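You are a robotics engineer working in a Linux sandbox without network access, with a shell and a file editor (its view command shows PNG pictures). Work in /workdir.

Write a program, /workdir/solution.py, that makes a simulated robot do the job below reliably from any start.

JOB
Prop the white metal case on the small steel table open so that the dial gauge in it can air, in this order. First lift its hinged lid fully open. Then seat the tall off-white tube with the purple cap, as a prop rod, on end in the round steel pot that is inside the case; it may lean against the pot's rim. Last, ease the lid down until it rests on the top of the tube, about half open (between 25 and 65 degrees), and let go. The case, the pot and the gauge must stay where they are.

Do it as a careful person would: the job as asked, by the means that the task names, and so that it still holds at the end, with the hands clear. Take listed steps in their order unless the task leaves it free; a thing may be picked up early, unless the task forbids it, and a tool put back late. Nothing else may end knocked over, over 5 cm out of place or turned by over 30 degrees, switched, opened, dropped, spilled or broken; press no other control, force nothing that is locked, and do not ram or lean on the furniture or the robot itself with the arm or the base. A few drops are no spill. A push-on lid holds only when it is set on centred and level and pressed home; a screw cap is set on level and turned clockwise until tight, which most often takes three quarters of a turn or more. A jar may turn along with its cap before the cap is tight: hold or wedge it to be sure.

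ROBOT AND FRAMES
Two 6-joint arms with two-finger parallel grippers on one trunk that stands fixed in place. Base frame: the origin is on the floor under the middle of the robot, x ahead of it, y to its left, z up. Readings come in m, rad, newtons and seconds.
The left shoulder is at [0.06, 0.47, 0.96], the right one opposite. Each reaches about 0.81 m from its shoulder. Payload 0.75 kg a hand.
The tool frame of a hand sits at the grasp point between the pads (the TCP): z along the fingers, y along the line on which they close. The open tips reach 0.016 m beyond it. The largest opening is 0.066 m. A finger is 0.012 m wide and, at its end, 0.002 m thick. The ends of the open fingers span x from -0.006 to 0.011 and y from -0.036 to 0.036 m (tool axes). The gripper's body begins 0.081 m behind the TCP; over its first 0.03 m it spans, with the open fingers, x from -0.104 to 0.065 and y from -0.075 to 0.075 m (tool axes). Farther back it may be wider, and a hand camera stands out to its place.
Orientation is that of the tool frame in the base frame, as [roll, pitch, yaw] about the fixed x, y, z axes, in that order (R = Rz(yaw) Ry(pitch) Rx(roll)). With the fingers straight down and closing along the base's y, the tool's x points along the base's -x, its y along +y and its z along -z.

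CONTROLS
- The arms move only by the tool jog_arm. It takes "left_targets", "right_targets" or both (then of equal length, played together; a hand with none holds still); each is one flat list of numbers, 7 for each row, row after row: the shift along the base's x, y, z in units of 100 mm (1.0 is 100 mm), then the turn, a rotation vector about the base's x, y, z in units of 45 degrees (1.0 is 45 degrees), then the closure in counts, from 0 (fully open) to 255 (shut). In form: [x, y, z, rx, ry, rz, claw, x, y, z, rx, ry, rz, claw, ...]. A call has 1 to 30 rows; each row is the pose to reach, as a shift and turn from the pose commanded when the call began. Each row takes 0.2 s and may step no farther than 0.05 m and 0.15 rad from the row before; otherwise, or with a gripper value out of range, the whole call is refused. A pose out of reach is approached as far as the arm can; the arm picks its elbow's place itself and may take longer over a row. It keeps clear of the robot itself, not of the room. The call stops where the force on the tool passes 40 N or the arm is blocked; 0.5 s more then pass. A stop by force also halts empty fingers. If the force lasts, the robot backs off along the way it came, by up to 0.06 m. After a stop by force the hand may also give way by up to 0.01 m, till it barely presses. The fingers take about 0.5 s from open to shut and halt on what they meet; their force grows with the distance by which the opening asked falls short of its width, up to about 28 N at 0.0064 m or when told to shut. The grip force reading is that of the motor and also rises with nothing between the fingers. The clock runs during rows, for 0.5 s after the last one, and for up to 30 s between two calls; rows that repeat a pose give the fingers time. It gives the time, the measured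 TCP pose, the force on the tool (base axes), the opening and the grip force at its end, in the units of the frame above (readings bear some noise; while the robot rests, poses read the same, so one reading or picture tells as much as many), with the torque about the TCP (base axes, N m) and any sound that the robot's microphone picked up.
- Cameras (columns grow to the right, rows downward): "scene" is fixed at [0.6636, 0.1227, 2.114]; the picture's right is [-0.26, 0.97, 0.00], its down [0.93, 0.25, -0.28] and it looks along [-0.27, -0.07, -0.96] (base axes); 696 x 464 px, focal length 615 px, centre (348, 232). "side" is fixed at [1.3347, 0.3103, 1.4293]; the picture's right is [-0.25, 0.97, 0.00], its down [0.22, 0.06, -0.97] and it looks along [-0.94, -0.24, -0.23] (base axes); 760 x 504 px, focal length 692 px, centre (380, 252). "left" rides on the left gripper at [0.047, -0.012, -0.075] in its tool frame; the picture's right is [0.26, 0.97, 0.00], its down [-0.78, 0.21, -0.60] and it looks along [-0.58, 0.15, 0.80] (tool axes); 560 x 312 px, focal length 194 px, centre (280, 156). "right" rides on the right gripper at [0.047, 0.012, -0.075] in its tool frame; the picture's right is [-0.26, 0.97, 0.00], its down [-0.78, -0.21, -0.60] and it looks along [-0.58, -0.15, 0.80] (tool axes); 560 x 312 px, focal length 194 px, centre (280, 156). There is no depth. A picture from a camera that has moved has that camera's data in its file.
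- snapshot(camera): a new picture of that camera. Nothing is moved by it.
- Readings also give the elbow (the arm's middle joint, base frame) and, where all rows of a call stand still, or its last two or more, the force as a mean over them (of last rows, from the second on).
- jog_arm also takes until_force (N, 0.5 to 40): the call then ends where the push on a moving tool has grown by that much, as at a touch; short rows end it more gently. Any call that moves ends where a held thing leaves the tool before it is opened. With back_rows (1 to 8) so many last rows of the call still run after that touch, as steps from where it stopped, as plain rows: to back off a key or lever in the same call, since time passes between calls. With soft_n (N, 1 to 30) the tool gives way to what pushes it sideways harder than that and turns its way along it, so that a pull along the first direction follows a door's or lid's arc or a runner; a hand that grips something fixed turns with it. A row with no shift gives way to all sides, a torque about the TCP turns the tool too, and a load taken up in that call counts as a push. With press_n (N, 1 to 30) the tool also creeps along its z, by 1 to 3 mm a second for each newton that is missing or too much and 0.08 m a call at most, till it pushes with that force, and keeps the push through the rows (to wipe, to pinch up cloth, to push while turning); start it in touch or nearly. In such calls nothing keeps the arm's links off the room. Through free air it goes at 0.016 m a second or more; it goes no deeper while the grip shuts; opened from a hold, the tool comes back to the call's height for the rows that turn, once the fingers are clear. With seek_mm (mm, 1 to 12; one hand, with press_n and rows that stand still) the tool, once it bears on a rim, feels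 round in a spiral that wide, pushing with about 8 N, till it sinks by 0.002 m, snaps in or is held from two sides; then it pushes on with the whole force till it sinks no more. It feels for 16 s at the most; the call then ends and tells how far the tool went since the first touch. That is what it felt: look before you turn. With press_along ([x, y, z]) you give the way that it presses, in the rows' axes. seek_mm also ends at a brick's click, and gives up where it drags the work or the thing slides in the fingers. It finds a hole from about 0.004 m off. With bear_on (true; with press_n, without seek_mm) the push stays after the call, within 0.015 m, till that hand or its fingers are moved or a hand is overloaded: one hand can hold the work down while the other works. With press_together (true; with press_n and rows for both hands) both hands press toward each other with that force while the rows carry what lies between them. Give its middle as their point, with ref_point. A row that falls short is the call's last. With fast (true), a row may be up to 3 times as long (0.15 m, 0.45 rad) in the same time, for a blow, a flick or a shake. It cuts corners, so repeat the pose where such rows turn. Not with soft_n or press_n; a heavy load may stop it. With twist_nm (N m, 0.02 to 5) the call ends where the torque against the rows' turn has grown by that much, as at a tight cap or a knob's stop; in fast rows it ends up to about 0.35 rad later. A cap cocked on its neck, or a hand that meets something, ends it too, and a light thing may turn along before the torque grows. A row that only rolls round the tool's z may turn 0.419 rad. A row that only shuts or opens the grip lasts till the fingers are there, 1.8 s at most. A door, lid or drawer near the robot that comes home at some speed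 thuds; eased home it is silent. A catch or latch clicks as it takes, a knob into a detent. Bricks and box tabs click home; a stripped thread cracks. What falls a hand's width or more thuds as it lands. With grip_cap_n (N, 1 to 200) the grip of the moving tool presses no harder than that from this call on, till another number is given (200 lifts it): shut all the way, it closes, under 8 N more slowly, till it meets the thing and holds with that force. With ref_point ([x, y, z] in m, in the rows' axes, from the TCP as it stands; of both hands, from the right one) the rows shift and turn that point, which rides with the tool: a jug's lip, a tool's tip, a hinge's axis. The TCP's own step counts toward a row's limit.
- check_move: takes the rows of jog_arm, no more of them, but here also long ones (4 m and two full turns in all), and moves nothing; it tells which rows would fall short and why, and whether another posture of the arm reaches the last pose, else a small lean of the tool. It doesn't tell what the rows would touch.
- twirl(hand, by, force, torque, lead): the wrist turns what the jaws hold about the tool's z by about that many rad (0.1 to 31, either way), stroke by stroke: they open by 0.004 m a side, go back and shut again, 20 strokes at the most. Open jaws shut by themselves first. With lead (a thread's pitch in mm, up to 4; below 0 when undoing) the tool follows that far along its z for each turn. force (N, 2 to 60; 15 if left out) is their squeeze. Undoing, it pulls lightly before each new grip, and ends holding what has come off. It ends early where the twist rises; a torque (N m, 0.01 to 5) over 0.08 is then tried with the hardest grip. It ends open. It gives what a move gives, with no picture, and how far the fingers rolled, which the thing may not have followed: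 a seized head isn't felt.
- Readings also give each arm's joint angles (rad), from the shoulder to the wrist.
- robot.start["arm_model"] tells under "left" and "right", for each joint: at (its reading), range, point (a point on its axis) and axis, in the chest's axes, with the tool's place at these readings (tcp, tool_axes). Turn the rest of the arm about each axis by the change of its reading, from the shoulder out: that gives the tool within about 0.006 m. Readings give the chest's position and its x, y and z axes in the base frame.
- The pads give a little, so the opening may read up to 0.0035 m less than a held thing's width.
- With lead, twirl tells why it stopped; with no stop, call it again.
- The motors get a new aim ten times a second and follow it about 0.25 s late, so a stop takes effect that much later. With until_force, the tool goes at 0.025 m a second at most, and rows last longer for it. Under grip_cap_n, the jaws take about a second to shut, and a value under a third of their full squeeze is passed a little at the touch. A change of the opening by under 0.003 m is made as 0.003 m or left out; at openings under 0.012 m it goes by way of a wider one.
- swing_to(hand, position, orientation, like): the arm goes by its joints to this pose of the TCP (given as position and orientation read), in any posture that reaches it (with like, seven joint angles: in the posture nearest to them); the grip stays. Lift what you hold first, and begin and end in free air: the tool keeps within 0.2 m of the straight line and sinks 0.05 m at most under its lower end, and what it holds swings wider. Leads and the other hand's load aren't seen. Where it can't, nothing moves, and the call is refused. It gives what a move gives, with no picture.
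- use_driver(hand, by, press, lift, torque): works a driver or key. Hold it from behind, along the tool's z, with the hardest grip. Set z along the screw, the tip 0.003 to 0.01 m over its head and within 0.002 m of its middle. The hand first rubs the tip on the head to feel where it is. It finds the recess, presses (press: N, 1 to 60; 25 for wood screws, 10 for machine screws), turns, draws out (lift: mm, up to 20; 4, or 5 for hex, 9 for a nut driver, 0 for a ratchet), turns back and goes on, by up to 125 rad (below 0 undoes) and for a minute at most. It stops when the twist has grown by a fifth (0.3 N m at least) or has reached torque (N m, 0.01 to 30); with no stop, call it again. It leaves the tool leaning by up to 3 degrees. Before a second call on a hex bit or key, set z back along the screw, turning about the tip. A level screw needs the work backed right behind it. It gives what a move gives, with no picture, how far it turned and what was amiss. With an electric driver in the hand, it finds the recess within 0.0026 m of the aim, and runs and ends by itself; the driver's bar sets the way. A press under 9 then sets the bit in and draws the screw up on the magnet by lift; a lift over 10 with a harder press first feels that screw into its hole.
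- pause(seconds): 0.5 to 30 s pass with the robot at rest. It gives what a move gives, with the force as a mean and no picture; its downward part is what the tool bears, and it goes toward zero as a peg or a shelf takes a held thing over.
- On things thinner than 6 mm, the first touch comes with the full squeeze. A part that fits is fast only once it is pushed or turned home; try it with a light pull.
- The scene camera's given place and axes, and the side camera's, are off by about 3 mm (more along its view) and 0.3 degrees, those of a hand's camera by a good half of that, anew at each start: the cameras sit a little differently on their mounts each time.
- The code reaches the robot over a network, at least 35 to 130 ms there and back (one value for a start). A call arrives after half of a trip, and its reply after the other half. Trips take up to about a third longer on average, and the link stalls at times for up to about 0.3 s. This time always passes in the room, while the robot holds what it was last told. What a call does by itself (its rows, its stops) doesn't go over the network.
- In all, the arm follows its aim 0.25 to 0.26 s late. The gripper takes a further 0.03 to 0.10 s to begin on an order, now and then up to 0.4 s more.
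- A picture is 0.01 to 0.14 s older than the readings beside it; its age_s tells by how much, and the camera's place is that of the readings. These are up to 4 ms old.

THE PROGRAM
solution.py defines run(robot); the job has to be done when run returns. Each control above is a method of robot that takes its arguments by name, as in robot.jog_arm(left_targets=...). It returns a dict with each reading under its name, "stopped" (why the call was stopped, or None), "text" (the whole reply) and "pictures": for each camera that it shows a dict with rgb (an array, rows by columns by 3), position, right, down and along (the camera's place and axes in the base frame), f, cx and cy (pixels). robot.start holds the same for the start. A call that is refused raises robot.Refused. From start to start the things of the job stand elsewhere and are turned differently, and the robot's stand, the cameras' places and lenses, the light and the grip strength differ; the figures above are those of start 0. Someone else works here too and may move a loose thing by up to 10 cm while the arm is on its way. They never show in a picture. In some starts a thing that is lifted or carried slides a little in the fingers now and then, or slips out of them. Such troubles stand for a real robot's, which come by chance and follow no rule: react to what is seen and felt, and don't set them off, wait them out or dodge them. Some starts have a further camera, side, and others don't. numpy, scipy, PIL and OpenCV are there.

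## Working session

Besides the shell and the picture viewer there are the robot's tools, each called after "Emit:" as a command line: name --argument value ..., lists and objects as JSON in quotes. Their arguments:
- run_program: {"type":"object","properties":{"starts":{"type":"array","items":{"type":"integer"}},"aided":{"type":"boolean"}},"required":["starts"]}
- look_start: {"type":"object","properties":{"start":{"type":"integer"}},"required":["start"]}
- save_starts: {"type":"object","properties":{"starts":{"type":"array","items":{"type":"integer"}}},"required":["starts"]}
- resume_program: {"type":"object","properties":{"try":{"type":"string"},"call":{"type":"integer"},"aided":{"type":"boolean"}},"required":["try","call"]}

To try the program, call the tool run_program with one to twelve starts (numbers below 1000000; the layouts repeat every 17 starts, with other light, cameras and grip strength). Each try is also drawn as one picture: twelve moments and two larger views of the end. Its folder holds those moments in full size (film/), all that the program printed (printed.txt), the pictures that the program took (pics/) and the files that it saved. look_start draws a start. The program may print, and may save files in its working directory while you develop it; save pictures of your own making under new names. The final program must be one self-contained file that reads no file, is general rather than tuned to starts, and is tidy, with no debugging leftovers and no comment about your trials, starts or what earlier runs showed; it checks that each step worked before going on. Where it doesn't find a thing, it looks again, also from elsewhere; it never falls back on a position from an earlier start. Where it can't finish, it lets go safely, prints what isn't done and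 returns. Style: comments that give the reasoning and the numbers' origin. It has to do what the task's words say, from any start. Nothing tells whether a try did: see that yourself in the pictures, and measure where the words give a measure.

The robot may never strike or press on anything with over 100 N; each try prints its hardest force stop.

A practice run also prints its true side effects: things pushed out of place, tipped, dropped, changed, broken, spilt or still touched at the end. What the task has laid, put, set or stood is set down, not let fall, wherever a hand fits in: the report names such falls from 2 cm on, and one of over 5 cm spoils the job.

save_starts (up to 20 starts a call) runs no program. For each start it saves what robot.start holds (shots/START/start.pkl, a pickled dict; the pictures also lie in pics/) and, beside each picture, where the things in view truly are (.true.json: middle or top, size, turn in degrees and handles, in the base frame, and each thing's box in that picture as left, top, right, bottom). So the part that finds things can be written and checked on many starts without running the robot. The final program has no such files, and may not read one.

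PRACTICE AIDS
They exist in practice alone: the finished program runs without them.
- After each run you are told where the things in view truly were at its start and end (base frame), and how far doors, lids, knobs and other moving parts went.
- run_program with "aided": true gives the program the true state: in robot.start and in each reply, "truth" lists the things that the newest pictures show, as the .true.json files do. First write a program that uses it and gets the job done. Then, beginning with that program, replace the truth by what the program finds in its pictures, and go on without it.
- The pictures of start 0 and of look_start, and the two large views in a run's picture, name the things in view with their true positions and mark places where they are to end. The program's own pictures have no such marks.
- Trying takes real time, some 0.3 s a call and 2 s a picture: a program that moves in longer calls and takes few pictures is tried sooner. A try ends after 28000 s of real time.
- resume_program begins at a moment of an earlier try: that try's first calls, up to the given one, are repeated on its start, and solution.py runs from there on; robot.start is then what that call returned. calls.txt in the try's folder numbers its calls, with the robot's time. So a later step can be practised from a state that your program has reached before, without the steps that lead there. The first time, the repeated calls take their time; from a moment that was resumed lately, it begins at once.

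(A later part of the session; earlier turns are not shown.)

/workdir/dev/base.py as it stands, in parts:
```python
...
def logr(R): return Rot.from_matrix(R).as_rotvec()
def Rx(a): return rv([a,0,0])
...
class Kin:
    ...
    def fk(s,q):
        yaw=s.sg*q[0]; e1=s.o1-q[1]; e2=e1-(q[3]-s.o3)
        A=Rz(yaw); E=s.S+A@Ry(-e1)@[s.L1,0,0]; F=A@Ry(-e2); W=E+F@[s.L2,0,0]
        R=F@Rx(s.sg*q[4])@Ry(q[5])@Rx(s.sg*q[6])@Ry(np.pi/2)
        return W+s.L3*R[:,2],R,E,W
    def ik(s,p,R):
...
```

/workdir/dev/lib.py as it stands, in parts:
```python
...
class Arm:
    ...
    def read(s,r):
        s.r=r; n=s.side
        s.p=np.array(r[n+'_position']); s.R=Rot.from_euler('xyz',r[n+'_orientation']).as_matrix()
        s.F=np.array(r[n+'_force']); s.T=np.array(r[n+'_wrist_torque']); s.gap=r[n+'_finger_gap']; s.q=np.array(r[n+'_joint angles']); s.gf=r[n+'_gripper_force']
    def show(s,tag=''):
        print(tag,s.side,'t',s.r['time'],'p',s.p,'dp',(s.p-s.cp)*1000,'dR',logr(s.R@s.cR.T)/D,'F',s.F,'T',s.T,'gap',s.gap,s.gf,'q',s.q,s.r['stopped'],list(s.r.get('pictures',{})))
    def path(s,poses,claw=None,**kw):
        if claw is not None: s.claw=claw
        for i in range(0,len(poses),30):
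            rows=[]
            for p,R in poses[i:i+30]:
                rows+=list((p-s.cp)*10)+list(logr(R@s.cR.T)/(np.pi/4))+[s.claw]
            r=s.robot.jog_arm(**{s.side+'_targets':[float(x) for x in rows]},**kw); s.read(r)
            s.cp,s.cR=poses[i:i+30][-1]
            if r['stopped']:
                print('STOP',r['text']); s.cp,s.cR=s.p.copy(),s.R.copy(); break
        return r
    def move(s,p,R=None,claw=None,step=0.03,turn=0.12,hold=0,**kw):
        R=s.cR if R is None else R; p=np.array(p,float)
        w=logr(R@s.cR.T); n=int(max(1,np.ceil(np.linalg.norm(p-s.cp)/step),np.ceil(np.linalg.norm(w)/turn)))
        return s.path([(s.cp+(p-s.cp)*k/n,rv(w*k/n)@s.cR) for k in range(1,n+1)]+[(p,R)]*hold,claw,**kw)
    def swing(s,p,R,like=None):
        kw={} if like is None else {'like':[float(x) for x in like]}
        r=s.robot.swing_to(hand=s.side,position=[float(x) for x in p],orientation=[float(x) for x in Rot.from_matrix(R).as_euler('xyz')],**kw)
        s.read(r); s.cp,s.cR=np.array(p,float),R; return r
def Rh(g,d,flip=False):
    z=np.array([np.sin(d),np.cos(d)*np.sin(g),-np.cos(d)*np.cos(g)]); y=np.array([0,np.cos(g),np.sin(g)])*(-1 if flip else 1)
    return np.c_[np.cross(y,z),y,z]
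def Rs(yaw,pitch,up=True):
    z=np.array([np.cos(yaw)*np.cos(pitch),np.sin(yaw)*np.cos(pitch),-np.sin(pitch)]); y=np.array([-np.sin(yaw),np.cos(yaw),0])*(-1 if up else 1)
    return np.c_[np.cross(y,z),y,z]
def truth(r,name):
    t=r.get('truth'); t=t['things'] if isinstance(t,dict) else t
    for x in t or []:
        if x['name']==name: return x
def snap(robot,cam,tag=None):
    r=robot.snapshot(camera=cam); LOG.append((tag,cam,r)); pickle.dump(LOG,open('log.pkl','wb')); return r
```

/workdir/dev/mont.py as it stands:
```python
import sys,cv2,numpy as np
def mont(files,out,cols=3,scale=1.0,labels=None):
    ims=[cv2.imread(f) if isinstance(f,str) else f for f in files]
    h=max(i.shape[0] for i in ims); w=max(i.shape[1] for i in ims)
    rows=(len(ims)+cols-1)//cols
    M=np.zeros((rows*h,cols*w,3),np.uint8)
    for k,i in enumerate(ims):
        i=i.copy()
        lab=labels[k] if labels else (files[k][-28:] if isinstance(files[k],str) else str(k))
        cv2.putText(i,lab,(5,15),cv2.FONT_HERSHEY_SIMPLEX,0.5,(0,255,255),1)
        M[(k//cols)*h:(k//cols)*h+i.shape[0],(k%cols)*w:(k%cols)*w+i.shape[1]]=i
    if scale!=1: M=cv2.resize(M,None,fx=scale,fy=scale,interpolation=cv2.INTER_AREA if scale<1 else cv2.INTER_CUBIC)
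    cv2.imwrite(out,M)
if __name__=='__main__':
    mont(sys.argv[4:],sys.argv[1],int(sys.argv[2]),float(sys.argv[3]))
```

View /workdir/dev/m1.png

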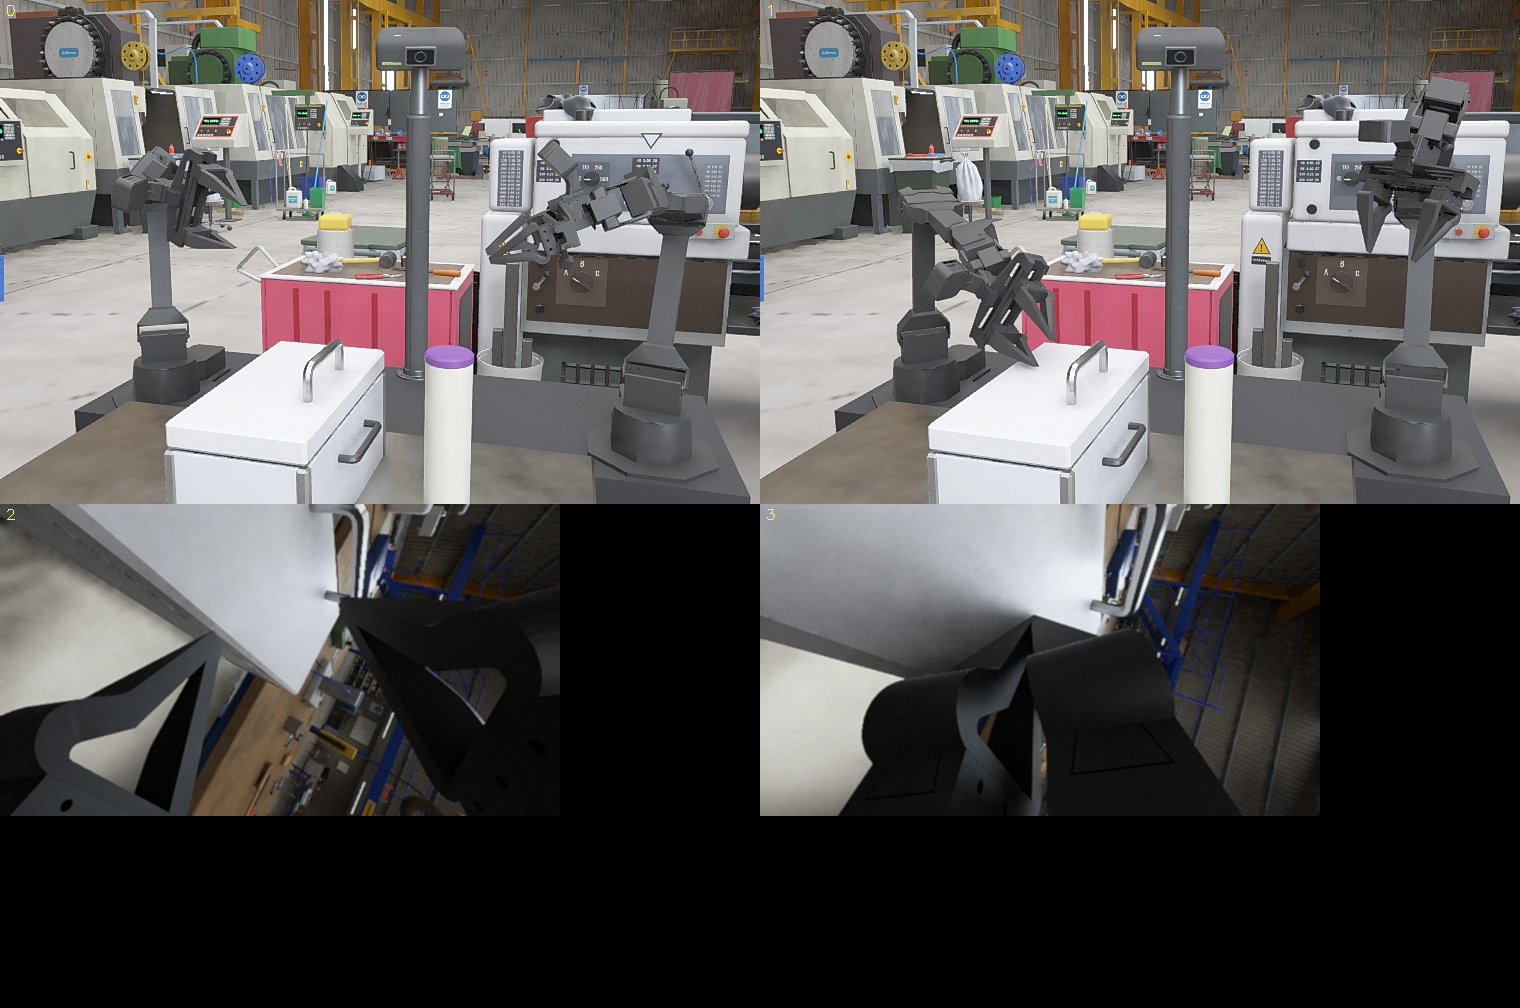

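```bash
cd /workdir; python3 - <<'E'
s=open('dev/lib.py').read()
s=s.replace("""            if r['stopped']:
                print('STOP',r['text']); s.cp,s.cR=s.p.copy(),s.R.copy(); break
""","""            extra=[l for l in r['text'].split('\\n') if not l.startswith(('left_','right_','chest','time')) and 'allow a turn' not in l]
            if extra: print('  TEXT',extra)
            if r['stopped'] or 'out of reach' in r['text']:
                print('STOP',r['stopped']); s.cp,s.cR=s.p.copy(),s.R.copy(); break
""")
s=s.replace("    def swing(","""    def best(s,p,R,ref=None):
        qs,d=s.k.ik(np.array(p,float),R); ref=s.q if ref is None else ref
        qs=[q for q in qs if np.all(q>=s.k.rng[:,0]-1e-9) and np.all(q<=s.k.rng[:,1]+1e-9)]
        if not qs: print('NO IK',p,d); return None
        return min(qs,key=lambda q:np.abs(q-ref).sum())
    def jmove(s,p,R,claw=None,hold=0,q=None):
        q0=s.best(s.cp,s.cR); q0=s.q if q0 is None else q0
        q1=s.best(p,R) if q is None else q
        n=2
        while True:
            P=[s.k.fk(q0+(q1-q0)*k/n)[:2] for k in range(n+1)]
            if max(np.linalg.norm(a[0]-b[0]) for a,b in zip(P,P[1:]))<0.035 and max(np.linalg.norm(logr(a[1]@b[1].T)) for a,b in zip(P,P[1:]))<0.13 and np.abs(q1-q0).max()/n<0.15: break
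            n+=1
        return s.path(P[1:]+[P[-1]]*hold,claw)
    def swing(""")
s=s.replace("""'t',s.r['time'],'p',s.p,'dp',(s.p-s.cp)*1000,'dR',logr(s.R@s.cR.T)/D,'F',s.F,'T',s.T,'gap',s.gap,s.gf,'q',s.q,s.r['stopped'],list(s.r.get('pictures',{})))""","""'p',s.p.round(3),'dp',((s.p-s.cp)*1000).round(1),'dR',(logr(s.R@s.cR.T)/D).round(1),'F',s.F,'gap',s.gap,s.gf,'q',s.q.round(2))""")
s+='''
def tr(r):
    out=[]
    for x in r['truth']:
        if 'bush' in x['name']: continue
        out.append(x['name'].split()[-1]+' '+str(x['centre'])+(' now %s'%x['now'] if 'now' in x else ' tilt %s'%x.get('tilt')))
    print('   TRUE',' | '.join(out))
'''
open('dev/lib.py','w').write(s)
E
cat > dev/e2.py <<'E'
def run(robot):
    L=Arm(robot,'left'); R=Arm(robot,'right')
    lid=truth(robot.start,'gauge case lid'); h=np.array(lid['handles'][0])+[-0.01,0,0]; piv=np.array(lid['pivot']); piv[0]=h[0]
    G=Rh(35*D,25*D)
    R.jmove(h-0.14*G[:,2]+[0,0,0.03],G); R.show('pre'); snap(robot,'right')
    for d in (0.08,0.035):
        R.move(h-d*G[:,2],G); R.show('pre'); snap(robot,'right')
    R.move(h+0.004*G[:,2],G,claw=60,step=0.01); R.show('at'); snap(robot,'right'); snap(robot,'side')
    R.move(R.cp,G,claw=255,hold=3); R.show('shut'); tr(snap(robot,'right'))
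    h=R.cp.copy(); piv[0]=h[0]
    prev=0
    def arc(a,b):
        R.path([(piv+Rx(t*D)@(h-piv),Rx(t*D*0.5)@G) for t in np.linspace(a,b,int(abs(b-a)/3)+2)[1:]]); R.show('arc %d'%b); tr(snap(robot,'right'))
    for a in (10,25,45,65,85,100):
        arc(prev,a); prev=a
    snap(robot,'side')
    R.move(R.cp,claw=100,hold=3); R.show('open'); tr(snap(robot,'scene'))
    c=np.array(lid['centre'])
    L.jmove(c+[-0.08,0.16,0.2],Rs(-60*D,45*D,False)); L.show(); r=snap(robot,'left'); print(r['truth'])
    L.jmove(c+[-0.10,0.10,0.14],Rs(-60*D,70*D,False)); L.show(); r=snap(robot,'left'); snap(robot,'side')
    L.jmove(c+[-0.08,0.3,0.2],Rs(-60*D,45*D,False))
    R.move(R.cp,claw=255,hold=3); R.show('shut')
    prev=100
    for a in (85,70,50,30):
        arc(prev,a); prev=a
        R.move(R.cp,claw=170,hold=4); R.show('loose'); tr(snap(robot,'scene'))
        R.move(R.cp,claw=255,hold=3)
    arc(30,0)
    R.move(R.cp,claw=60,hold=3);R.move(R.cp-0.08*R.cR[:,2])
E
cat dev/base.py dev/lib.py dev/e2.py > solution.py
```

```text
(no output)
```

Emit:
run_program --starts '[11]' --aided true

```text
start 11: the program crashed; ended at 22 s after 26 calls; force stops 0; side effects: none; picture: runs/003_start11/film.png
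truly, at the start (base frame, m): gauge case lid middle [0.46, -0.014, 1.063], turned to -0.0 degrees (shut 0.0, open 100.0); grease cartridge middle [0.526, 0.171, 1.025], turned 19.0 degrees; bronze bush middle [0.6, 0.285, 0.94], turned 90.0 degrees
truly, at the end (base frame, m): gauge case lid middle [0.46, -0.103, 1.159], turned to 94.6 degrees (shut 0.0, open 100.0); grease cartridge middle [0.526, 0.171, 1.025], turned 19.0 degrees; oil pot top [0.39, -0.011, 0.932], turned 90.0 degrees; gauge case middle [0.46, -0.019, 0.982], turned -180.0 degrees; oil pot middle [0.39, -0.011, 0.966], turned 90.0 degrees; dial indicator middle [0.543, -0.03, 0.936], turned 90.0 degrees; bronze bush middle [0.6, 0.285, 0.94], turned 90.0 degrees
truly, parts that move: gauge case lid turns from 0 (shut) to 100 (open) degrees: -0 at the start, -0 to 94.6 on the way, 94.6 at the end
 case [0.459, -0.004, 0.982] tilt 0 | pot [0.389, 0.004, 0.966] tilt 0
arc 25 right p [0.448 0.019 1.135] dp [ -3.5  14.  -27.2] dR [-2.6  0.6  1.3] F [17.8 26.8  9.9] gap 0.008 33.0 q [0.86 0.43 0.   0.95 0.15 0.91 0.99]
   TRUE lid [0.459, -0.021, 1.079] now 11.2 | cartridge [0.526, 0.171, 1.025] tilt 0 | case [0.459, -0.011, 0.982] tilt 0 | pot [0.389, -0.003, 0.966] tilt 0
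arc 45 right p [ 0.448 -0.018  1.175] dp [ -3.8  12.2 -17. ] dR [-1.9  0.   0.9] F [14.7 19.  10.9] gap 0.008 32.8 q [0.78 0.25 0.   1.18 0.38 0.74 0.84]
   TRUE lid [0.459, -0.034, 1.11] now 33.8 | cartridge [0.526, 0.171, 1.025] tilt 0 | case [0.459, -0.017, 0.982] tilt 0 | pot [0.389, -0.009, 0.966] tilt 0
arc 65 right p [ 0.447 -0.062  1.199] dp [-4.4 11.  -8. ] dR [-1.3 -0.4  0.8] F [11.  14.6 11.1] gap 0.0077 32.6 q [0.67 0.1  0.   1.41 0.76 0.61 0.55]
   TRUE lid [0.459, -0.053, 1.137] now 56.9 | cartridge [0.526, 0.171, 1.025] tilt 0 | case [0.459, -0.017, 0.982] tilt 0 | pot [0.389, -0.009, 0.966] tilt 0
arc 85 right p [ 0.447 -0.108  1.204] dp [-4.9 10.5 -2.5] dR [-0.9 -0.6  0.7] F [ 6.6 12.   7.3] gap 0.0073 33.0 q [ 0.55 -0.01  0.    1.64  1.28  0.6   0.1 ]
   TRUE lid [0.459, -0.079, 1.153] now 78.2 | cartridge [0.526, 0.171, 1.025] tilt 0 | case [0.459, -0.017, 0.982] tilt 0 | pot [0.389, -0.009, 0.966] tilt 0
arc 100 right p [ 0.448 -0.144  1.196] dp [-3.2  7.6 -0.3] dR [-0.8 -0.6  0.5] F [5.9 7.7 7.2] gap 0.0073 33.1 q [ 0.44 -0.06  0.    1.79  1.63  0.7  -0.21]
   TRUE lid [0.46, -0.103, 1.159] now 94.5 | cartridge [0.526, 0.171, 1.025] tilt 0 | case [0.46, -0.019, 0.982] tilt 0 | pot [0.39, -0.011, 0.966] tilt 0 | indicator [0.543, -0.03, 0.936] tilt 0
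open right p [ 0.452 -0.149  1.193] dp [ 0.7  2.3 -3.5] dR [-0.5  0.6 -0.5] F [6.  2.6 3.5] gap 0.0403 0.1 q [ 0.43 -0.06  0.    1.8   1.64  0.69 -0.2 ]
Traceback (most recent call last):
  File "solution.py", line 116, in run
    R.move(R.cp,claw=100,hold=3); R.show('open'); tr(snap(robot,'scene'))
                                                  ~~^^^^^^^^^^^^^^^^^^^^^
  File "solution.py", line 98, in tr
    out.append(x['name'].split()[-1]+' '+str(x['centre'])+(' now %s'%x['now'] if 'now' in x else ' tilt %s'%x.get('tilt')))
                                             ~^^^^^^^^^^
KeyError: 'centre'
```

```bash
cd /workdir; head -12 runs/003_start11/printed.txt | cut -c1-200; ls runs/003_start11/pics/*.png | xargs -n1 basename | tr '\n' ' '; cat runs/003_start11/calls.txt | tr '\n' ';'; python3 -c "
import pickle
L=pickle.load(open('runs/003_start11/log.pkl','rb'))
for t in L[-1][2]['truth']: print(t)
import sys; sys.path.insert(0,'dev')
from mont import mont
mont([r['pictures'][c]['rgb'][:,:,::-1].copy() for t,c,r in L if c=='right'][:9],'dev/m1.png',3,1.0)
mont([r['pictures'][c]['rgb'][:,:,::-1].copy() for t,c,r in L if c!='right'][-2:],'dev/m2.png',2,1.0)
"
```

```text
pre right p [ 0.392 -0.044  1.243] dp [ 1.1 -0.9 -6. ] dR [-1.3  0.2 -0.4] F [-13.9 -18.6 -20.2] gap 0.0661 0.0 q [ 0.92  0.39  0.    0.55 -0.04  1.49  1.05]
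pre right p [ 0.416 -0.009  1.165] dp [-0.4  2.9 -9.3] dR [-1.4  0.2 -0.2] F [ 9.3 12.6 12. ] gap 0.0661 0.1 q [ 0.93  0.39  0.    0.83 -0.04  1.21  1.06]
pre right p [0.432 0.012 1.133] dp [-3.2 -0.3 -7.7] dR [-1.5  0.3 -0.3] F [-16.  -20.5 -12.2] gap 0.0661 0.1 q [ 0.92  0.48  0.    0.81 -0.04  1.15  1.06]
at right p [0.448 0.031 1.109] dp [-3.2 -1.4 -2.8] dR [-1.1  0.  -0.2] F [-17.  -22.3  -9.7] gap 0.05 0.1 q [ 0.92  0.58  0.    0.72 -0.04  1.13  1.06]
shut right p [0.449 0.035 1.112] dp [-2.7  2.5  0.3] dR [-0.3 -0.9  0.4] F [-11.1 -13.3  -3.1] gap 0.008 33.8 q [ 0.92  0.58  0.    0.72 -0.03  1.11  1.05]
   TRUE lid [0.459, -0.015, 1.063] now -0.0 | cartridge [0.526, 0.171, 1.025] tilt 0 | case [0.459, -0.004, 0.982] tilt 0 | pot [0.389, 0.004, 0.966] tilt 0
arc 10 right p [0.449 0.035 1.112] dp [ -2.8  10.9 -21.5] dR [-2.1 -0.   1.1] F [18.7 29.8 14. ] gap 0.008 32.8 q [0.91 0.54 0.   0.8  0.03 1.03 1.03]
   TRUE lid [0.459, -0.015, 1.063] now -0.0 | cartridge [0.526, 0.171, 1.025] tilt 0 | case [0.459, -0.004, 0.982] tilt 0 | pot [0.389, 0.004, 0.966] tilt 0
arc 25 right p [0.448 0.019 1.135] dp [ -3.5  14.  -27.2] dR [-2.6  0.6  1.3] F [17.8 26.8  9.9] gap 0.008 33.0 q [0.86 0.43 0.   0.95 0.15 0.91 0.99]
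   TRUE lid [0.459, -0.021, 1.079] now 11.2 | cartridge [0.526, 0.171, 1.025] tilt 0 | case [0.459, -0.011, 0.982] tilt 0 | pot [0.389, -0.003, 0.966] tilt 0
arc 45 right p [ 0.448 -0.018  1.175] dp [ -3.8  12.2 -17. ] dR [-1.9  0.   0.9] F [14.7 19.  10.9] gap 0.008 32.8 q [0.78 0.25 0.   1.18 0.38 0.74 0.84]
   TRUE lid [0.459, -0.034, 1.11] now 33.8 | cartridge [0.526, 0.171, 1.025] tilt 0 | case [0.459, -0.017, 0.982] tilt 0 | pot [0.389, -0.009, 0.966] tilt 0
000_left.png 000_right.png 000_scene.png 000_side.png 002_right.png 005_right.png 007_right.png 009_right.png 010_side.png 012_right.png 015_right.png 017_right.png 019_right.png 022_right.png 024_right.png 026_right.png 027_side.png 030_scene.png 1 3.9 s jog_arm;2 3.9 s snapshot;3 5.1 s jog_arm;4 5.1 s snapshot;5 6.1 s jog_arm;6 6.1 s snapshot;7 7.5 s jog_arm;8 7.5 s snapshot;9 7.6 s snapshot;10 9.2 s jog_arm;11 9.3 s snapshot;12 10.6 s jog_arm;13 10.7 s snapshot;14 12.4 s jog_arm;15 12.5 s snapshot;16 14.6 s jog_arm;17 14.6 s snapshot;18 16.6 s jog_arm;19 16.7 s snapshot;20 18.6 s jog_arm;21 18.7 s snapshot;22 20.5 s jog_arm;23 20.5 s snapshot;24 20.6 s snapshot;25 22.2 s jog_arm;26 22.2 s snapshot;{'name': 'gauge case lid', 'centre': [0.46, -0.103, 1.159], 'handles': [[0.461, -0.159, 1.199]], 'moves': 'turns', 'axis': [1.0, 0.01, 0.0], 'pivot': [0.46, -0.111, 1.077], 'now': 94.6, 'shut_open': [0.0, 100.0]}
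{'name': 'grease cartridge', 'centre': [0.526, 0.171, 1.025], 'size': [0.052, 0.052, 0.21], 'yaw': 19.0, 'tilt': 0, 'foot_top_z': [0.92, 1.13]}
{'name': 'oil pot', 'top': [0.39, -0.011, 0.932], 'size': [0.055, 0.055], 'yaw': 90.0}
{'name': 'gauge case', 'centre': [0.46, -0.019, 0.982], 'size': [0.3, 0.185, 0.125], 'yaw': -180.0, 'tilt': 0, 'foot_top_z': [0.92, 1.045]}
{'name': 'oil pot', 'centre': [0.39, -0.011, 0.966], 'size': [0.098, 0.093, 0.08], 'yaw': 90.0, 'tilt': 0, 'foot_top_z': [0.926, 1.006]}
{'name': 'dial indicator', 'centre': [0.543, -0.03, 0.936], 'size': [0.054, 0.105, 0.02], 'yaw': 90.0, 'tilt': 0, 'foot_top_z': [0.926, 0.946]}
{'name': 'bronze bush', 'centre': [0.6, 0.285, 0.94], 'size': [0.04, 0.04, 0.04], 'yaw': 90.0, 'tilt': 0, 'foot_top_z': [0.92, 0.96]}
```

View /workdir/dev/m1.png

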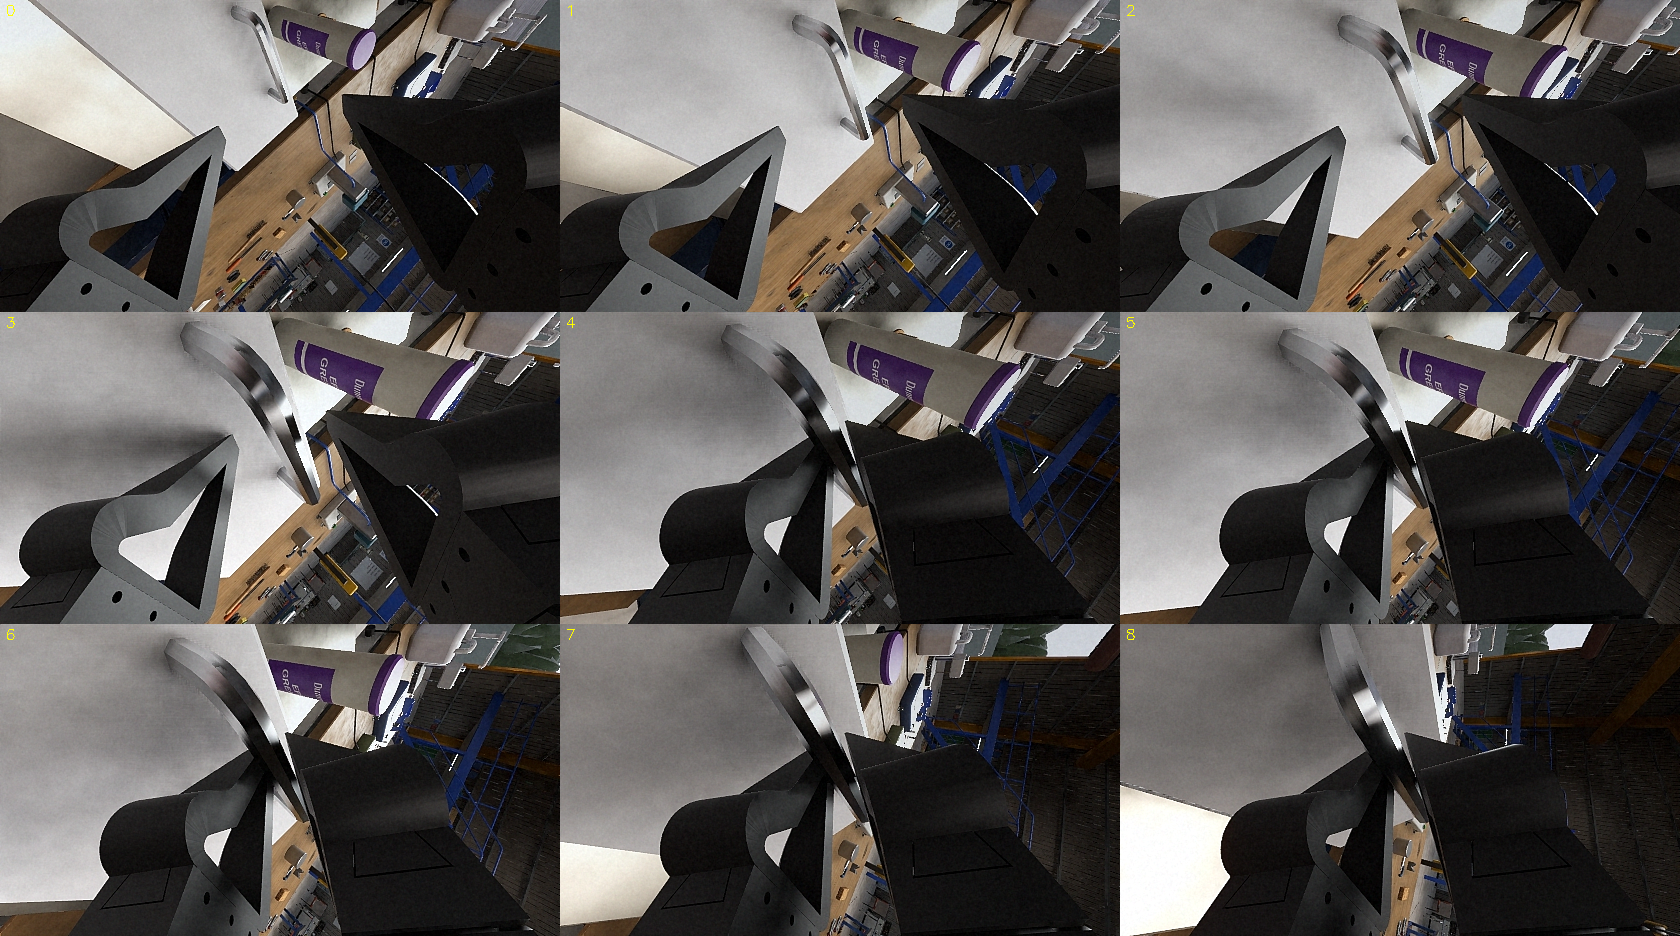

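View /workdir/dev/m2.png

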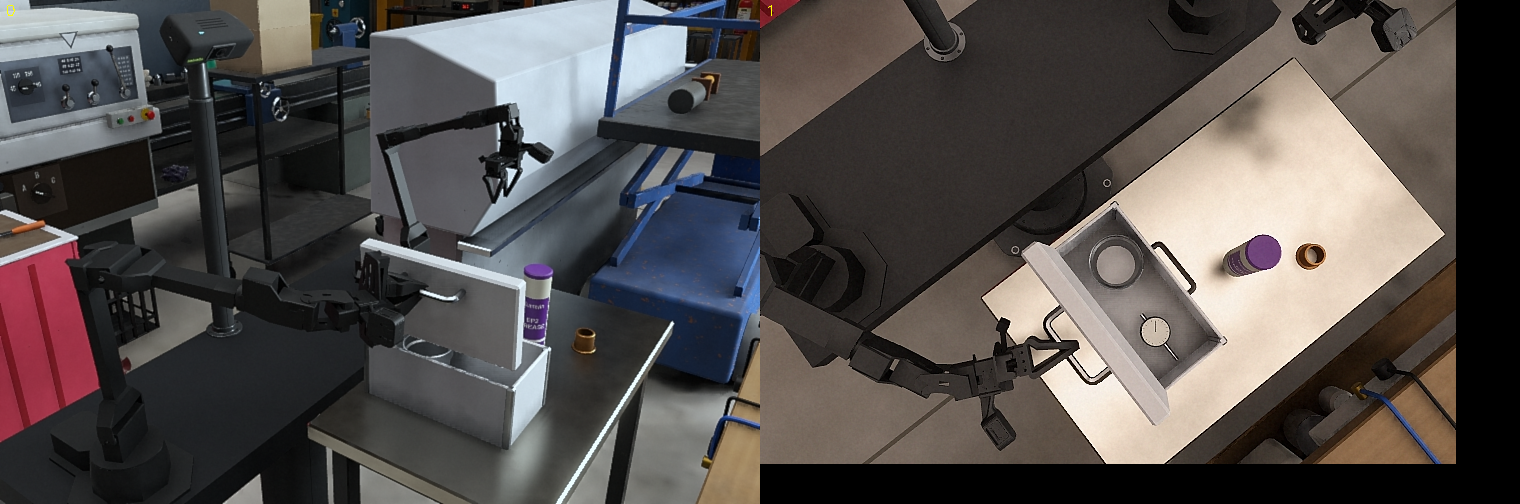

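```bash
cd /workdir; python3 - <<'E'
s=open('dev/lib.py').read()
s=s.replace("            s.cp,s.cR=poses[i:i+30][-1]\n","            s.cp,s.cR=poses[i:i+30][-1]\n            MOVES.append((s.side,s.cp,s.cR,r)); pickle.dump(MOVES,open('moves.pkl','wb'))\n")
s=s.replace("LOG=[]","LOG=[]; MOVES=[]")
s=s.replace("if 'bush' in x['name']: continue","if 'bush' in x['name'] or 'centre' not in x or 'indic' in x['name']: continue")
open('dev/lib.py','w').write(s)
E
cat > dev/e3.py <<'E'
def run(robot):
    L=Arm(robot,'left'); R=Arm(robot,'right')
    lid=truth(robot.start,'gauge case lid'); h=np.array(lid['handles'][0])+[-0.01,0,0]; piv=np.array(lid['pivot']); piv[0]=h[0]
    G=Rh(35*D,25*D)
    c=np.array(lid['centre'])
    L.jmove(c+[-0.16,0.26,0.17],Rs(-50*D,65*D,False)); L.show(); snap(robot,'left')
    R.jmove(h-0.14*G[:,2]+[0,0,0.03],G)
    for d in (0.08,0.035):
        R.move(h-d*G[:,2],G)
    R.move(h+0.002*G[:,2]+[0,0,0.003],G,claw=60,step=0.01); R.show('at')
    R.move(R.cp,G,claw=255,hold=3); R.show('shut'); tr(snap(robot,'left'))
    h0=R.p.copy(); piv=piv+(h0-h)
    def ang(): 
        a=R.p-piv; b=h0-piv
        return (np.arctan2(a[2],a[1])-np.arctan2(b[2],b[1]))/D
    def arc(b):
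        for k in range(30):
            a=ang()
            if abs(b-a)<1: break
            t=a+np.clip(b-a,-4,4)
            R.move(R.cp+piv+Rx(t*D)@(h0-piv)-R.p,Rx(t*D*0.5)@G)
            if b<30: R.show('  a %.1f'%ang())
        R.show('arc %.1f'%ang()); tr(snap(robot,'left'))
    for a in (10,25,45,65,85,100): arc(a)
    snap(robot,'side')
    R.move(R.cp,claw=100,hold=3); R.show('open'); tr(snap(robot,'scene'))
    L.jmove(c+[-0.08,0.14,0.14],Rs(-60*D,70*D,False)); L.show(); r=snap(robot,'left')
    L.jmove(c+[-0.06,0.08,0.08],Rs(-60*D,75*D,False)); L.show(); r=snap(robot,'left'); snap(robot,'side')
    L.jmove(c+[-0.16,0.26,0.17],Rs(-50*D,65*D,False))
    R.move(R.cp,claw=255,hold=3); R.show('shut')
    for a in (85,70,50,30):
        arc(a)
        R.move(R.cp,claw=170,hold=4); robot.pause(seconds=3); R.show('loose'); tr(snap(robot,'left'))
        R.move(R.cp,claw=255,hold=3)
E
cat dev/base.py dev/lib.py dev/e3.py > solution.py
```

```text
(no output)
```

Emit:
run_program --starts '[11]' --aided true

```text
start 11: the program crashed; ended at 61 s after 76 calls; force stops 5, the hardest at 40 N; side effects: none; picture: runs/004_start11/film.png
truly, at the start (base frame, m): gauge case lid middle [0.46, -0.014, 1.063], turned to -0.0 degrees (shut 0.0, open 100.0); grease cartridge middle [0.526, 0.171, 1.025], turned 19.0 degrees; bronze bush middle [0.6, 0.285, 0.94], turned 90.0 degrees
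truly, at the end (base frame, m): gauge case lid middle [0.458, -0.124, 1.158], turned to 89.7 degrees (shut 0.0, open 100.0); grease cartridge middle [0.526, 0.171, 1.025], turned 19.0 degrees; oil pot top [0.389, -0.038, 0.932], turned 90.0 degrees; gauge case middle [0.459, -0.046, 0.982], turned 180.0 degrees; oil pot middle [0.389, -0.038, 0.966], turned 90.0 degrees; dial indicator middle [0.543, -0.058, 0.936], turned 90.0 degrees; bronze bush middle [0.6, 0.285, 0.94], turned 90.0 degrees
truly, parts that move: gauge case lid turns from 0 (shut) to 100 (open) degrees: -0 at the start, -0 to 89.8 on the way, 89.7 at the end
62, -0.064, 1.145] now 66.4 | cartridge [0.526, 0.171, 1.025] tilt 0 | case [0.462, -0.017, 0.983] tilt 0 | pot [0.392, -0.009, 0.966] tilt 0
  TEXT ['stops so far: 5, the hardest at 40 N']
  TEXT ['stops so far: 5, the hardest at 40 N']
  TEXT ['stops so far: 5, the hardest at 40 N']
  TEXT ['stops so far: 5, the hardest at 40 N']
  TEXT ['stops so far: 5, the hardest at 40 N']
arc 84.8 right p [ 0.447 -0.118  1.204] dp [ 10.2  13.3 -28.8] dR [-3.5  1.2  0.4] F [20.  14.4 -4.6] gap 0.0056 32.9 q [ 0.53 -0.02  0.    1.61  1.14  0.64  0.24]
   TRUE lid [0.459, -0.099, 1.155] now 77.4 | cartridge [0.526, 0.171, 1.025] tilt 0 | case [0.458, -0.038, 0.985] tilt 1 | pot [0.387, -0.029, 0.97] tilt 1
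  TEXT ['stops so far: 5, the hardest at 40 N']
  TEXT ['stops so far: 5, the hardest at 40 N']
  TEXT ['stops so far: 5, the hardest at 40 N']
  TEXT ['stops so far: 5, the hardest at 40 N']
  TEXT ['stops so far: 5, the hardest at 40 N']
arc 99.4 right p [ 0.445 -0.152  1.199] dp [-1.9  8.7  0.9] dR [-0.7 -0.3  0.5] F [5.4 6.7 1.2] gap 0.0056 33.0 q [ 0.42 -0.08  0.    1.81  1.62  0.72 -0.19]
   TRUE lid [0.458, -0.124, 1.158] now 89.8 | cartridge [0.526, 0.171, 1.025] tilt 0 | case [0.459, -0.046, 0.982] tilt 0 | pot [0.389, -0.038, 0.966] tilt 0
  TEXT ['stops so far: 5, the hardest at 40 N']
open right p [ 0.45  -0.156  1.2  ] dp [2.8 4.7 1.8] dR [ 0.6  1.1 -0.7] F [10.7  4.1  3.5] gap 0.0406 0.0 q [ 0.42 -0.08  0.    1.81  1.64  0.71 -0.17]
   TRUE lid [0.458, -0.124, 1.158] now 89.7 | cartridge [0.526, 0.171, 1.025] tilt 0 | case [0.459, -0.046, 0.982] tilt 0 | pot [0.389, -0.038, 0.966] tilt 0
  TEXT ['stops so far: 5, the hardest at 40 N']
 left p [0.378 0.132 1.202] dp [-2.2  6.3 -1.1] dR [-0.2  0.1  0.5] F [-14.2  15.2 -18.3] gap 0.0661 0.0 q [ 0.78  0.29  0.    0.72  0.09  1.79 -0.23]
NO IK [0.4   0.066 1.143] 0.607418085036223
Traceback (most recent call last):
  File "solution.py", line 128, in run
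    L.jmove(c+[-0.06,0.08,0.08],Rs(-60*D,75*D,False)); L.show(); r=snap(robot,'left'); snap(robot,'side')
    ~~~~~~~^^^^^^^^^^^^^^^^^^^^^^^^^^^^^^^^^^^^^^^^^^
  File "solution.py", line 74, in jmove
    P=[s.k.fk(q0+(q1-q0)*k/n)[:2] for k in range(n+1)]
                  ~~^~~
TypeError: unsupported operand type(s) for -: 'NoneType' and 'float'
```

```bash
cd /workdir; d=$(ls -d runs/* | tail -1); cut -c1-175 $d/printed.txt | sed 's/| cartridge[^|]*//; s/q \[.*//' 
```

```text
 left p [0.299 0.251 1.23 ] dp [-1.   5.4 -3. ] dR [0.2 0.5 0.6] F [ -7.6   6.9 -12.6] gap 0.0661 0.2 
at right p [0.448 0.031 1.109] dp [-2.5 -0.  -7.3] dR [-1.3  0.3 -0.4] F [-17.7 -24.1 -10.6] gap 0.05 0.1 
shut right p [0.447 0.034 1.112] dp [-3.4  3.3 -4.4] dR [-1.  -0.4  0.3] F [-3.7 -3.6  1. ] gap 0.0084 33.6 
   TRUE lid [0.459, -0.016, 1.063] now -0.0 | case [0.459, -0.004, 0.982] tilt 0 | pot [0.389, 0.003, 0.966] tilt 0
  a -0.1 right p [0.447 0.034 1.112] dp [ -3.4   6.4 -13.1] dR [-1.8 -0.3  0.8] F [14.8 21.3 15.9] gap 0.008 33.1 
  a 0.6 right p [0.447 0.033 1.113] dp [ -4.1   7.8 -20.6] dR [-2.  0.  1.] F [-12.2 -11.1 -15.2] gap 0.008 33.0 
  a 7.9 right p [0.447 0.027 1.129] dp [ -4.4   4.2 -14. ] dR [-2.1  0.1  0.6] F [-14.6 -16.6 -12.1] gap 0.008 32.8 
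  a 2.1 right p [0.447 0.033 1.117] dp [ -4.5  11.6 -30.5] dR [-3.4  0.6  1.4] F [19.  28.1 13.4] gap 0.008 32.9 
  a 13.1 right p [0.448 0.023 1.14 ] dp [ -4.    4.8 -15.9] dR [-1.8  0.2  0.8] F [-20.4 -22.7 -20.9] gap 0.0077 32.9 
  a 5.1 right p [0.448 0.032 1.124] dp [ -3.2  11.  -25.5] dR [-2.5  0.7  1.3] F [19.1 29.3 15.1] gap 0.0073 32.4 
  a 6.1 right p [0.448 0.03  1.126] dp [ -2.8  14.5 -31.2] dR [-2.1  0.6  1.4] F [11.7 20.5  1.8] gap 0.0073 33.3 
  a 8.3 right p [0.447 0.026 1.129] dp [ -3.1  15.  -35.2] dR [-3.1  0.9  1.5] F [ -0.9   4.  -11.1] gap 0.0073 32.6 
  a 12.4 right p [0.447 0.022 1.137] dp [ -3.3  11.3 -31.1] dR [-3.2  1.   1.3] F [-11.7  -8.9 -15.1] gap 0.0073 32.8 
  a 12.8 right p [0.448 0.022 1.138] dp [ -3.    7.6 -25.8] dR [-3.1  0.8  1.2] F [5.  8.3 3. ] gap 0.0073 32.9 
  a 13.2 right p [0.449 0.023 1.14 ] dp [ -1.2   5.  -18.9] dR [-2.4  0.5  0.7] F [7.3 8.5 7.6] gap 0.0073 32.7 
  a 8.9 right p [0.449 0.028 1.132] dp [  0.8   7.7 -20.4] dR [-2.   0.4  0.7] F [19.9 25.5 14.2] gap 0.007 32.9 
  TEXT ['stops so far: 1, the hardest at 40 N', 'stopped in row 1 (right hand): the force on the tool passed its limit at 40 N (the readings are from after the stop); the comm
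STOP stopped in row 1 (right hand): the force on the tool passed its limit at 40 N (the readings are from after the stop); the commanded pose is now the measured one
  a 8.6 right p [0.448 0.028 1.131] dp [0. 0. 0.] dR [0. 0. 0.] F [-16.6 -20.4 -16.7] gap 0.007 32.3 
  TEXT ['stops so far: 1, the hardest at 40 N']
  a 2.9 right p [0.448 0.033 1.119] dp [  0.8   7.6 -14.4] dR [-1.3  0.2  0.8] F [21.3 27.8 13.9] gap 0.007 33.2 
  TEXT ['stops so far: 1, the hardest at 40 N']
  a 5.5 right p [0.447 0.028 1.123] dp [  0.1   7.3 -18. ] dR [-1.1  0.6  0.8] F [ -3.5  -3.3 -12.1] gap 0.007 33.1 
  TEXT ['stops so far: 1, the hardest at 40 N']
  a 6.9 right p [0.447 0.027 1.126] dp [ -0.7   8.1 -24.1] dR [-2.1  0.9  1. ] F [ -6.6  -3.  -14.2] gap 0.007 33.3 
  TEXT ['stops so far: 1, the hardest at 40 N']
  a 11.9 right p [0.448 0.023 1.137] dp [ -0.6   5.5 -20.5] dR [-2.1  0.8  0.7] F [-11.   -9.5 -16.2] gap 0.0066 32.6 
  TEXT ['stops so far: 1, the hardest at 40 N']
  a 12.9 right p [0.448 0.023 1.139] dp [ -0.    2.4 -14.7] dR [-1.8  0.7  0.5] F [-14.9 -17.6 -17.9] gap 0.0066 32.4 
  TEXT ['stops so far: 1, the hardest at 40 N']
  a 12.4 right p [0.449 0.025 1.139] dp [ 1.6  1.9 -8.7] dR [-1.   0.5  0.3] F [12.6 15.4 11.1] gap 0.0066 32.6 
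  TEXT ['stops so far: 2, the hardest at 40 N', 'stopped in row 1 (right hand): the force on the tool passed its limit at 40 N (the readings are from after the stop); the comm
STOP stopped in row 1 (right hand): the force on the tool passed its limit at 40 N (the readings are from after the stop); the commanded pose is now the measured one
  a 8.5 right p [0.449 0.03  1.131] dp [0. 0. 0.] dR [0. 0. 0.] F [ -9.2 -11.  -11.3] gap 0.0063 33.3 
  TEXT ['stops so far: 3, the hardest at 40 N', 'stopped in row 1 (right hand): the force on the tool passed its limit at 40 N (the readings are from after the stop); the comm
STOP stopped in row 1 (right hand): the force on the tool passed its limit at 40 N (the readings are from after the stop); the commanded pose is now the measured one
  a 4.6 right p [0.448 0.032 1.122] dp [0. 0. 0.] dR [0. 0. 0.] F [-7.3 -8.9 -7. ] gap 0.0063 33.1 
  TEXT ['stops so far: 3, the hardest at 40 N']
  a 0.5 right p [0.446 0.034 1.113] dp [ -0.9   6.8 -17. ] dR [-1.   0.3  0.9] F [11.9 17.1  1.5] gap 0.0063 33.4 
  TEXT ['stops so far: 3, the hardest at 40 N']
  a 11.0 right p [0.446 0.022 1.134] dp [-2.7 -1.7 -5. ] dR [-0.6  0.3  0.2] F [-20.  -25.9 -20.7] gap 0.0063 33.0 
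arc 11.0 right p [0.446 0.022 1.134] dp [-2.7 -1.7 -5. ] dR [-0.6  0.3  0.2] F [-20.  -25.9 -20.7] gap 0.0063 33.0 
   TRUE lid [0.456, -0.02, 1.083] now 14.1 | case [0.456, -0.009, 0.982] tilt 0 | pot [0.386, 0.0, 0.966] tilt 0
  TEXT ['stops so far: 3, the hardest at 40 N']
  a 6.6 right p [0.447 0.03  1.126] dp [ -3.5   7.8 -21.6] dR [-2.   1.1  0.8] F [16.9 24.6 10.9] gap 0.0059 33.0 
  TEXT ['stops so far: 3, the hardest at 40 N']
  a 17.0 right p [0.448 0.018 1.147] dp [-3.4  0.9 -8.6] dR [-0.7  0.7  0.2] F [-20.5 -23.4 -20.4] gap 0.0059 32.8 
  TEXT ['stops so far: 4, the hardest at 40 N', 'stopped in row 1 (right hand): the force on the tool passed its limit at 40 N (the readings are from after the stop); the comm
STOP stopped in row 1 (right hand): the force on the tool passed its limit at 40 N (the readings are from after the stop); the commanded pose is now the measured one
  a 17.4 right p [0.448 0.018 1.148] dp [0. 0. 0.] dR [0. 0. 0.] F [-10.5 -12.9 -12.4] gap 0.0056 32.9 
  TEXT ['stops so far: 4, the hardest at 40 N']
  a 16.1 right p [0.447 0.02  1.146] dp [-0.5  8.7 -8.7] dR [-0.5 -0.1  0.7] F [19.5 26.6 12.8] gap 0.0056 32.9 
  TEXT ['stops so far: 4, the hardest at 40 N']
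  a 17.2 right p [0.445 0.016 1.146] dp [ -2.9  11.2 -15. ] dR [-0.6  0.4  0.8] F [ 7.8 15.  -0.8] gap 0.0056 33.4 
  TEXT ['stops so far: 4, the hardest at 40 N']
  a 18.9 right p [0.444 0.013 1.149] dp [ -6.   12.  -20.9] dR [-1.3  1.1  1.2] F [ -5.8   1.  -10.8] gap 0.0056 32.7 
  TEXT ['stops so far: 4, the hardest at 40 N']
  a 24.2 right p [0.45  0.006 1.158] dp [ -3.7   8.4 -20.1] dR [-1.7  1.2  0.8] F [-13.4 -10.1 -16.6] gap 0.0056 32.7 
arc 24.2 right p [0.45  0.006 1.158] dp [ -3.7   8.4 -20.1] dR [-1.7  1.2  0.8] F [-13.4 -10.1 -16.6] gap 0.0056 32.7 
   TRUE lid [0.461, -0.024, 1.104] now 29.1 | case [0.461, -0.009, 0.982] tilt 0 | pot [0.392, 0.002, 0.966] tilt 0
  TEXT ['stops so far: 4, the hardest at 40 N']
  TEXT ['stops so far: 4, the hardest at 40 N']
  TEXT ['stops so far: 4, the hardest at 40 N']
  TEXT ['stops so far: 4, the hardest at 40 N']
  TEXT ['stops so far: 4, the hardest at 40 N']
  TEXT ['stops so far: 4, the hardest at 40 N']
  TEXT ['stops so far: 4, the hardest at 40 N']
arc 44.2 right p [ 0.448 -0.029  1.186] dp [ 13.8   7.6 -34. ] dR [-3.5  0.9  0. ] F [24.1 21.4  0.5] gap 0.0053 32.7 
   TRUE lid [0.46, -0.037, 1.129] now 49.8 | case [0.462, -0.008, 0.983] tilt 0 | pot [0.392, 0.004, 0.966] tilt 0
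  TEXT ['stops so far: 4, the hardest at 40 N']
  TEXT ['stops so far: 4, the hardest at 40 N']
  TEXT ['stops so far: 4, the hardest at 40 N']
  TEXT ['stops so far: 5, the hardest at 40 N', 'stopped in row 1 (right hand): the force on the tool passed its limit at 40 N (the readings are from after the stop); the comm
STOP stopped in row 1 (right hand): the force on the tool passed its limit at 40 N (the readings are from after the stop); the commanded pose is now the measured one
  TEXT ['stops so far: 5, the hardest at 40 N']
  TEXT ['stops so far: 5, the hardest at 40 N']
  TEXT ['stops so far: 5, the hardest at 40 N']
  TEXT ['stops so far: 5, the hardest at 40 N']
  TEXT ['stops so far: 5, the hardest at 40 N']
  TEXT ['stops so far: 5, the hardest at 40 N']
arc 65.1 right p [ 0.45  -0.073  1.199] dp [  8.7  13.4 -28. ] dR [-3.3  0.5  0.9] F [20.  17.8 -0.2] gap 0.0056 33.3 
   TRUE lid [0.462, -0.064, 1.145] now 66.4 | case [0.462, -0.017, 0.983] tilt 0 | pot [0.392, -0.009, 0.966] tilt 0
  TEXT ['stops so far: 5, the hardest at 40 N']
  TEXT ['stops so far: 5, the hardest at 40 N']
  TEXT ['stops so far: 5, the hardest at 40 N']
  TEXT ['stops so far: 5, the hardest at 40 N']
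  TEXT ['stops so far: 5, the hardest at 40 N']
arc 84.8 right p [ 0.447 -0.118  1.204] dp [ 10.2  13.3 -28.8] dR [-3.5  1.2  0.4] F [20.  14.4 -4.6] gap 0.0056 32.9 
   TRUE lid [0.459, -0.099, 1.155] now 77.4 | case [0.458, -0.038, 0.985] tilt 1 | pot [0.387, -0.029, 0.97] tilt 1
  TEXT ['stops so far: 5, the hardest at 40 N']
  TEXT ['stops so far: 5, the hardest at 40 N']
  TEXT ['stops so far: 5, the hardest at 40 N']
  TEXT ['stops so far: 5, the hardest at 40 N']
  TEXT ['stops so far: 5, the hardest at 40 N']
arc 99.4 right p [ 0.445 -0.152  1.199] dp [-1.9  8.7  0.9] dR [-0.7 -0.3  0.5] F [5.4 6.7 1.2] gap 0.0056 33.0 
   TRUE lid [0.458, -0.124, 1.158] now 89.8 | case [0.459, -0.046, 0.982] tilt 0 | pot [0.389, -0.038, 0.966] tilt 0
  TEXT ['stops so far: 5, the hardest at 40 N']
open right p [ 0.45  -0.156  1.2  ] dp [2.8 4.7 1.8] dR [ 0.6  1.1 -0.7] F [10.7  4.1  3.5] gap 0.0406 0.0 
   TRUE lid [0.458, -0.124, 1.158] now 89.7 | case [0.459, -0.046, 0.982] tilt 0 | pot [0.389, -0.038, 0.966] tilt 0
  TEXT ['stops so far: 5, the hardest at 40 N']
 left p [0.378 0.132 1.202] dp [-2.2  6.3 -1.1] dR [-0.2  0.1  0.5] F [-14.2  15.2 -18.3] gap 0.0661 0.0 
NO IK [0.4   0.066 1.143] 0.607418085036223
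Traceback (most recent call last):
  File "solution.py", line 128, in run
    L.jmove(c+[-0.06,0.08,0.08],Rs(-60*D,75*D,False)); L.show(); r=snap(robot,'left'); snap(robot,'side')
    ~~~~~~~^^^^^^^^^^^^^^^^^^^^^^^^^^^^^^^^^^^^^^^^^^
  File "solution.py", line 74, in jmove
    P=[s.k.fk(q0+(q1-q0)*k/n)[:2] for k in range(n+1)]
                  ~~^~~
TypeError: unsupported operand type(s) for -: 'NoneType' and 'float'
```

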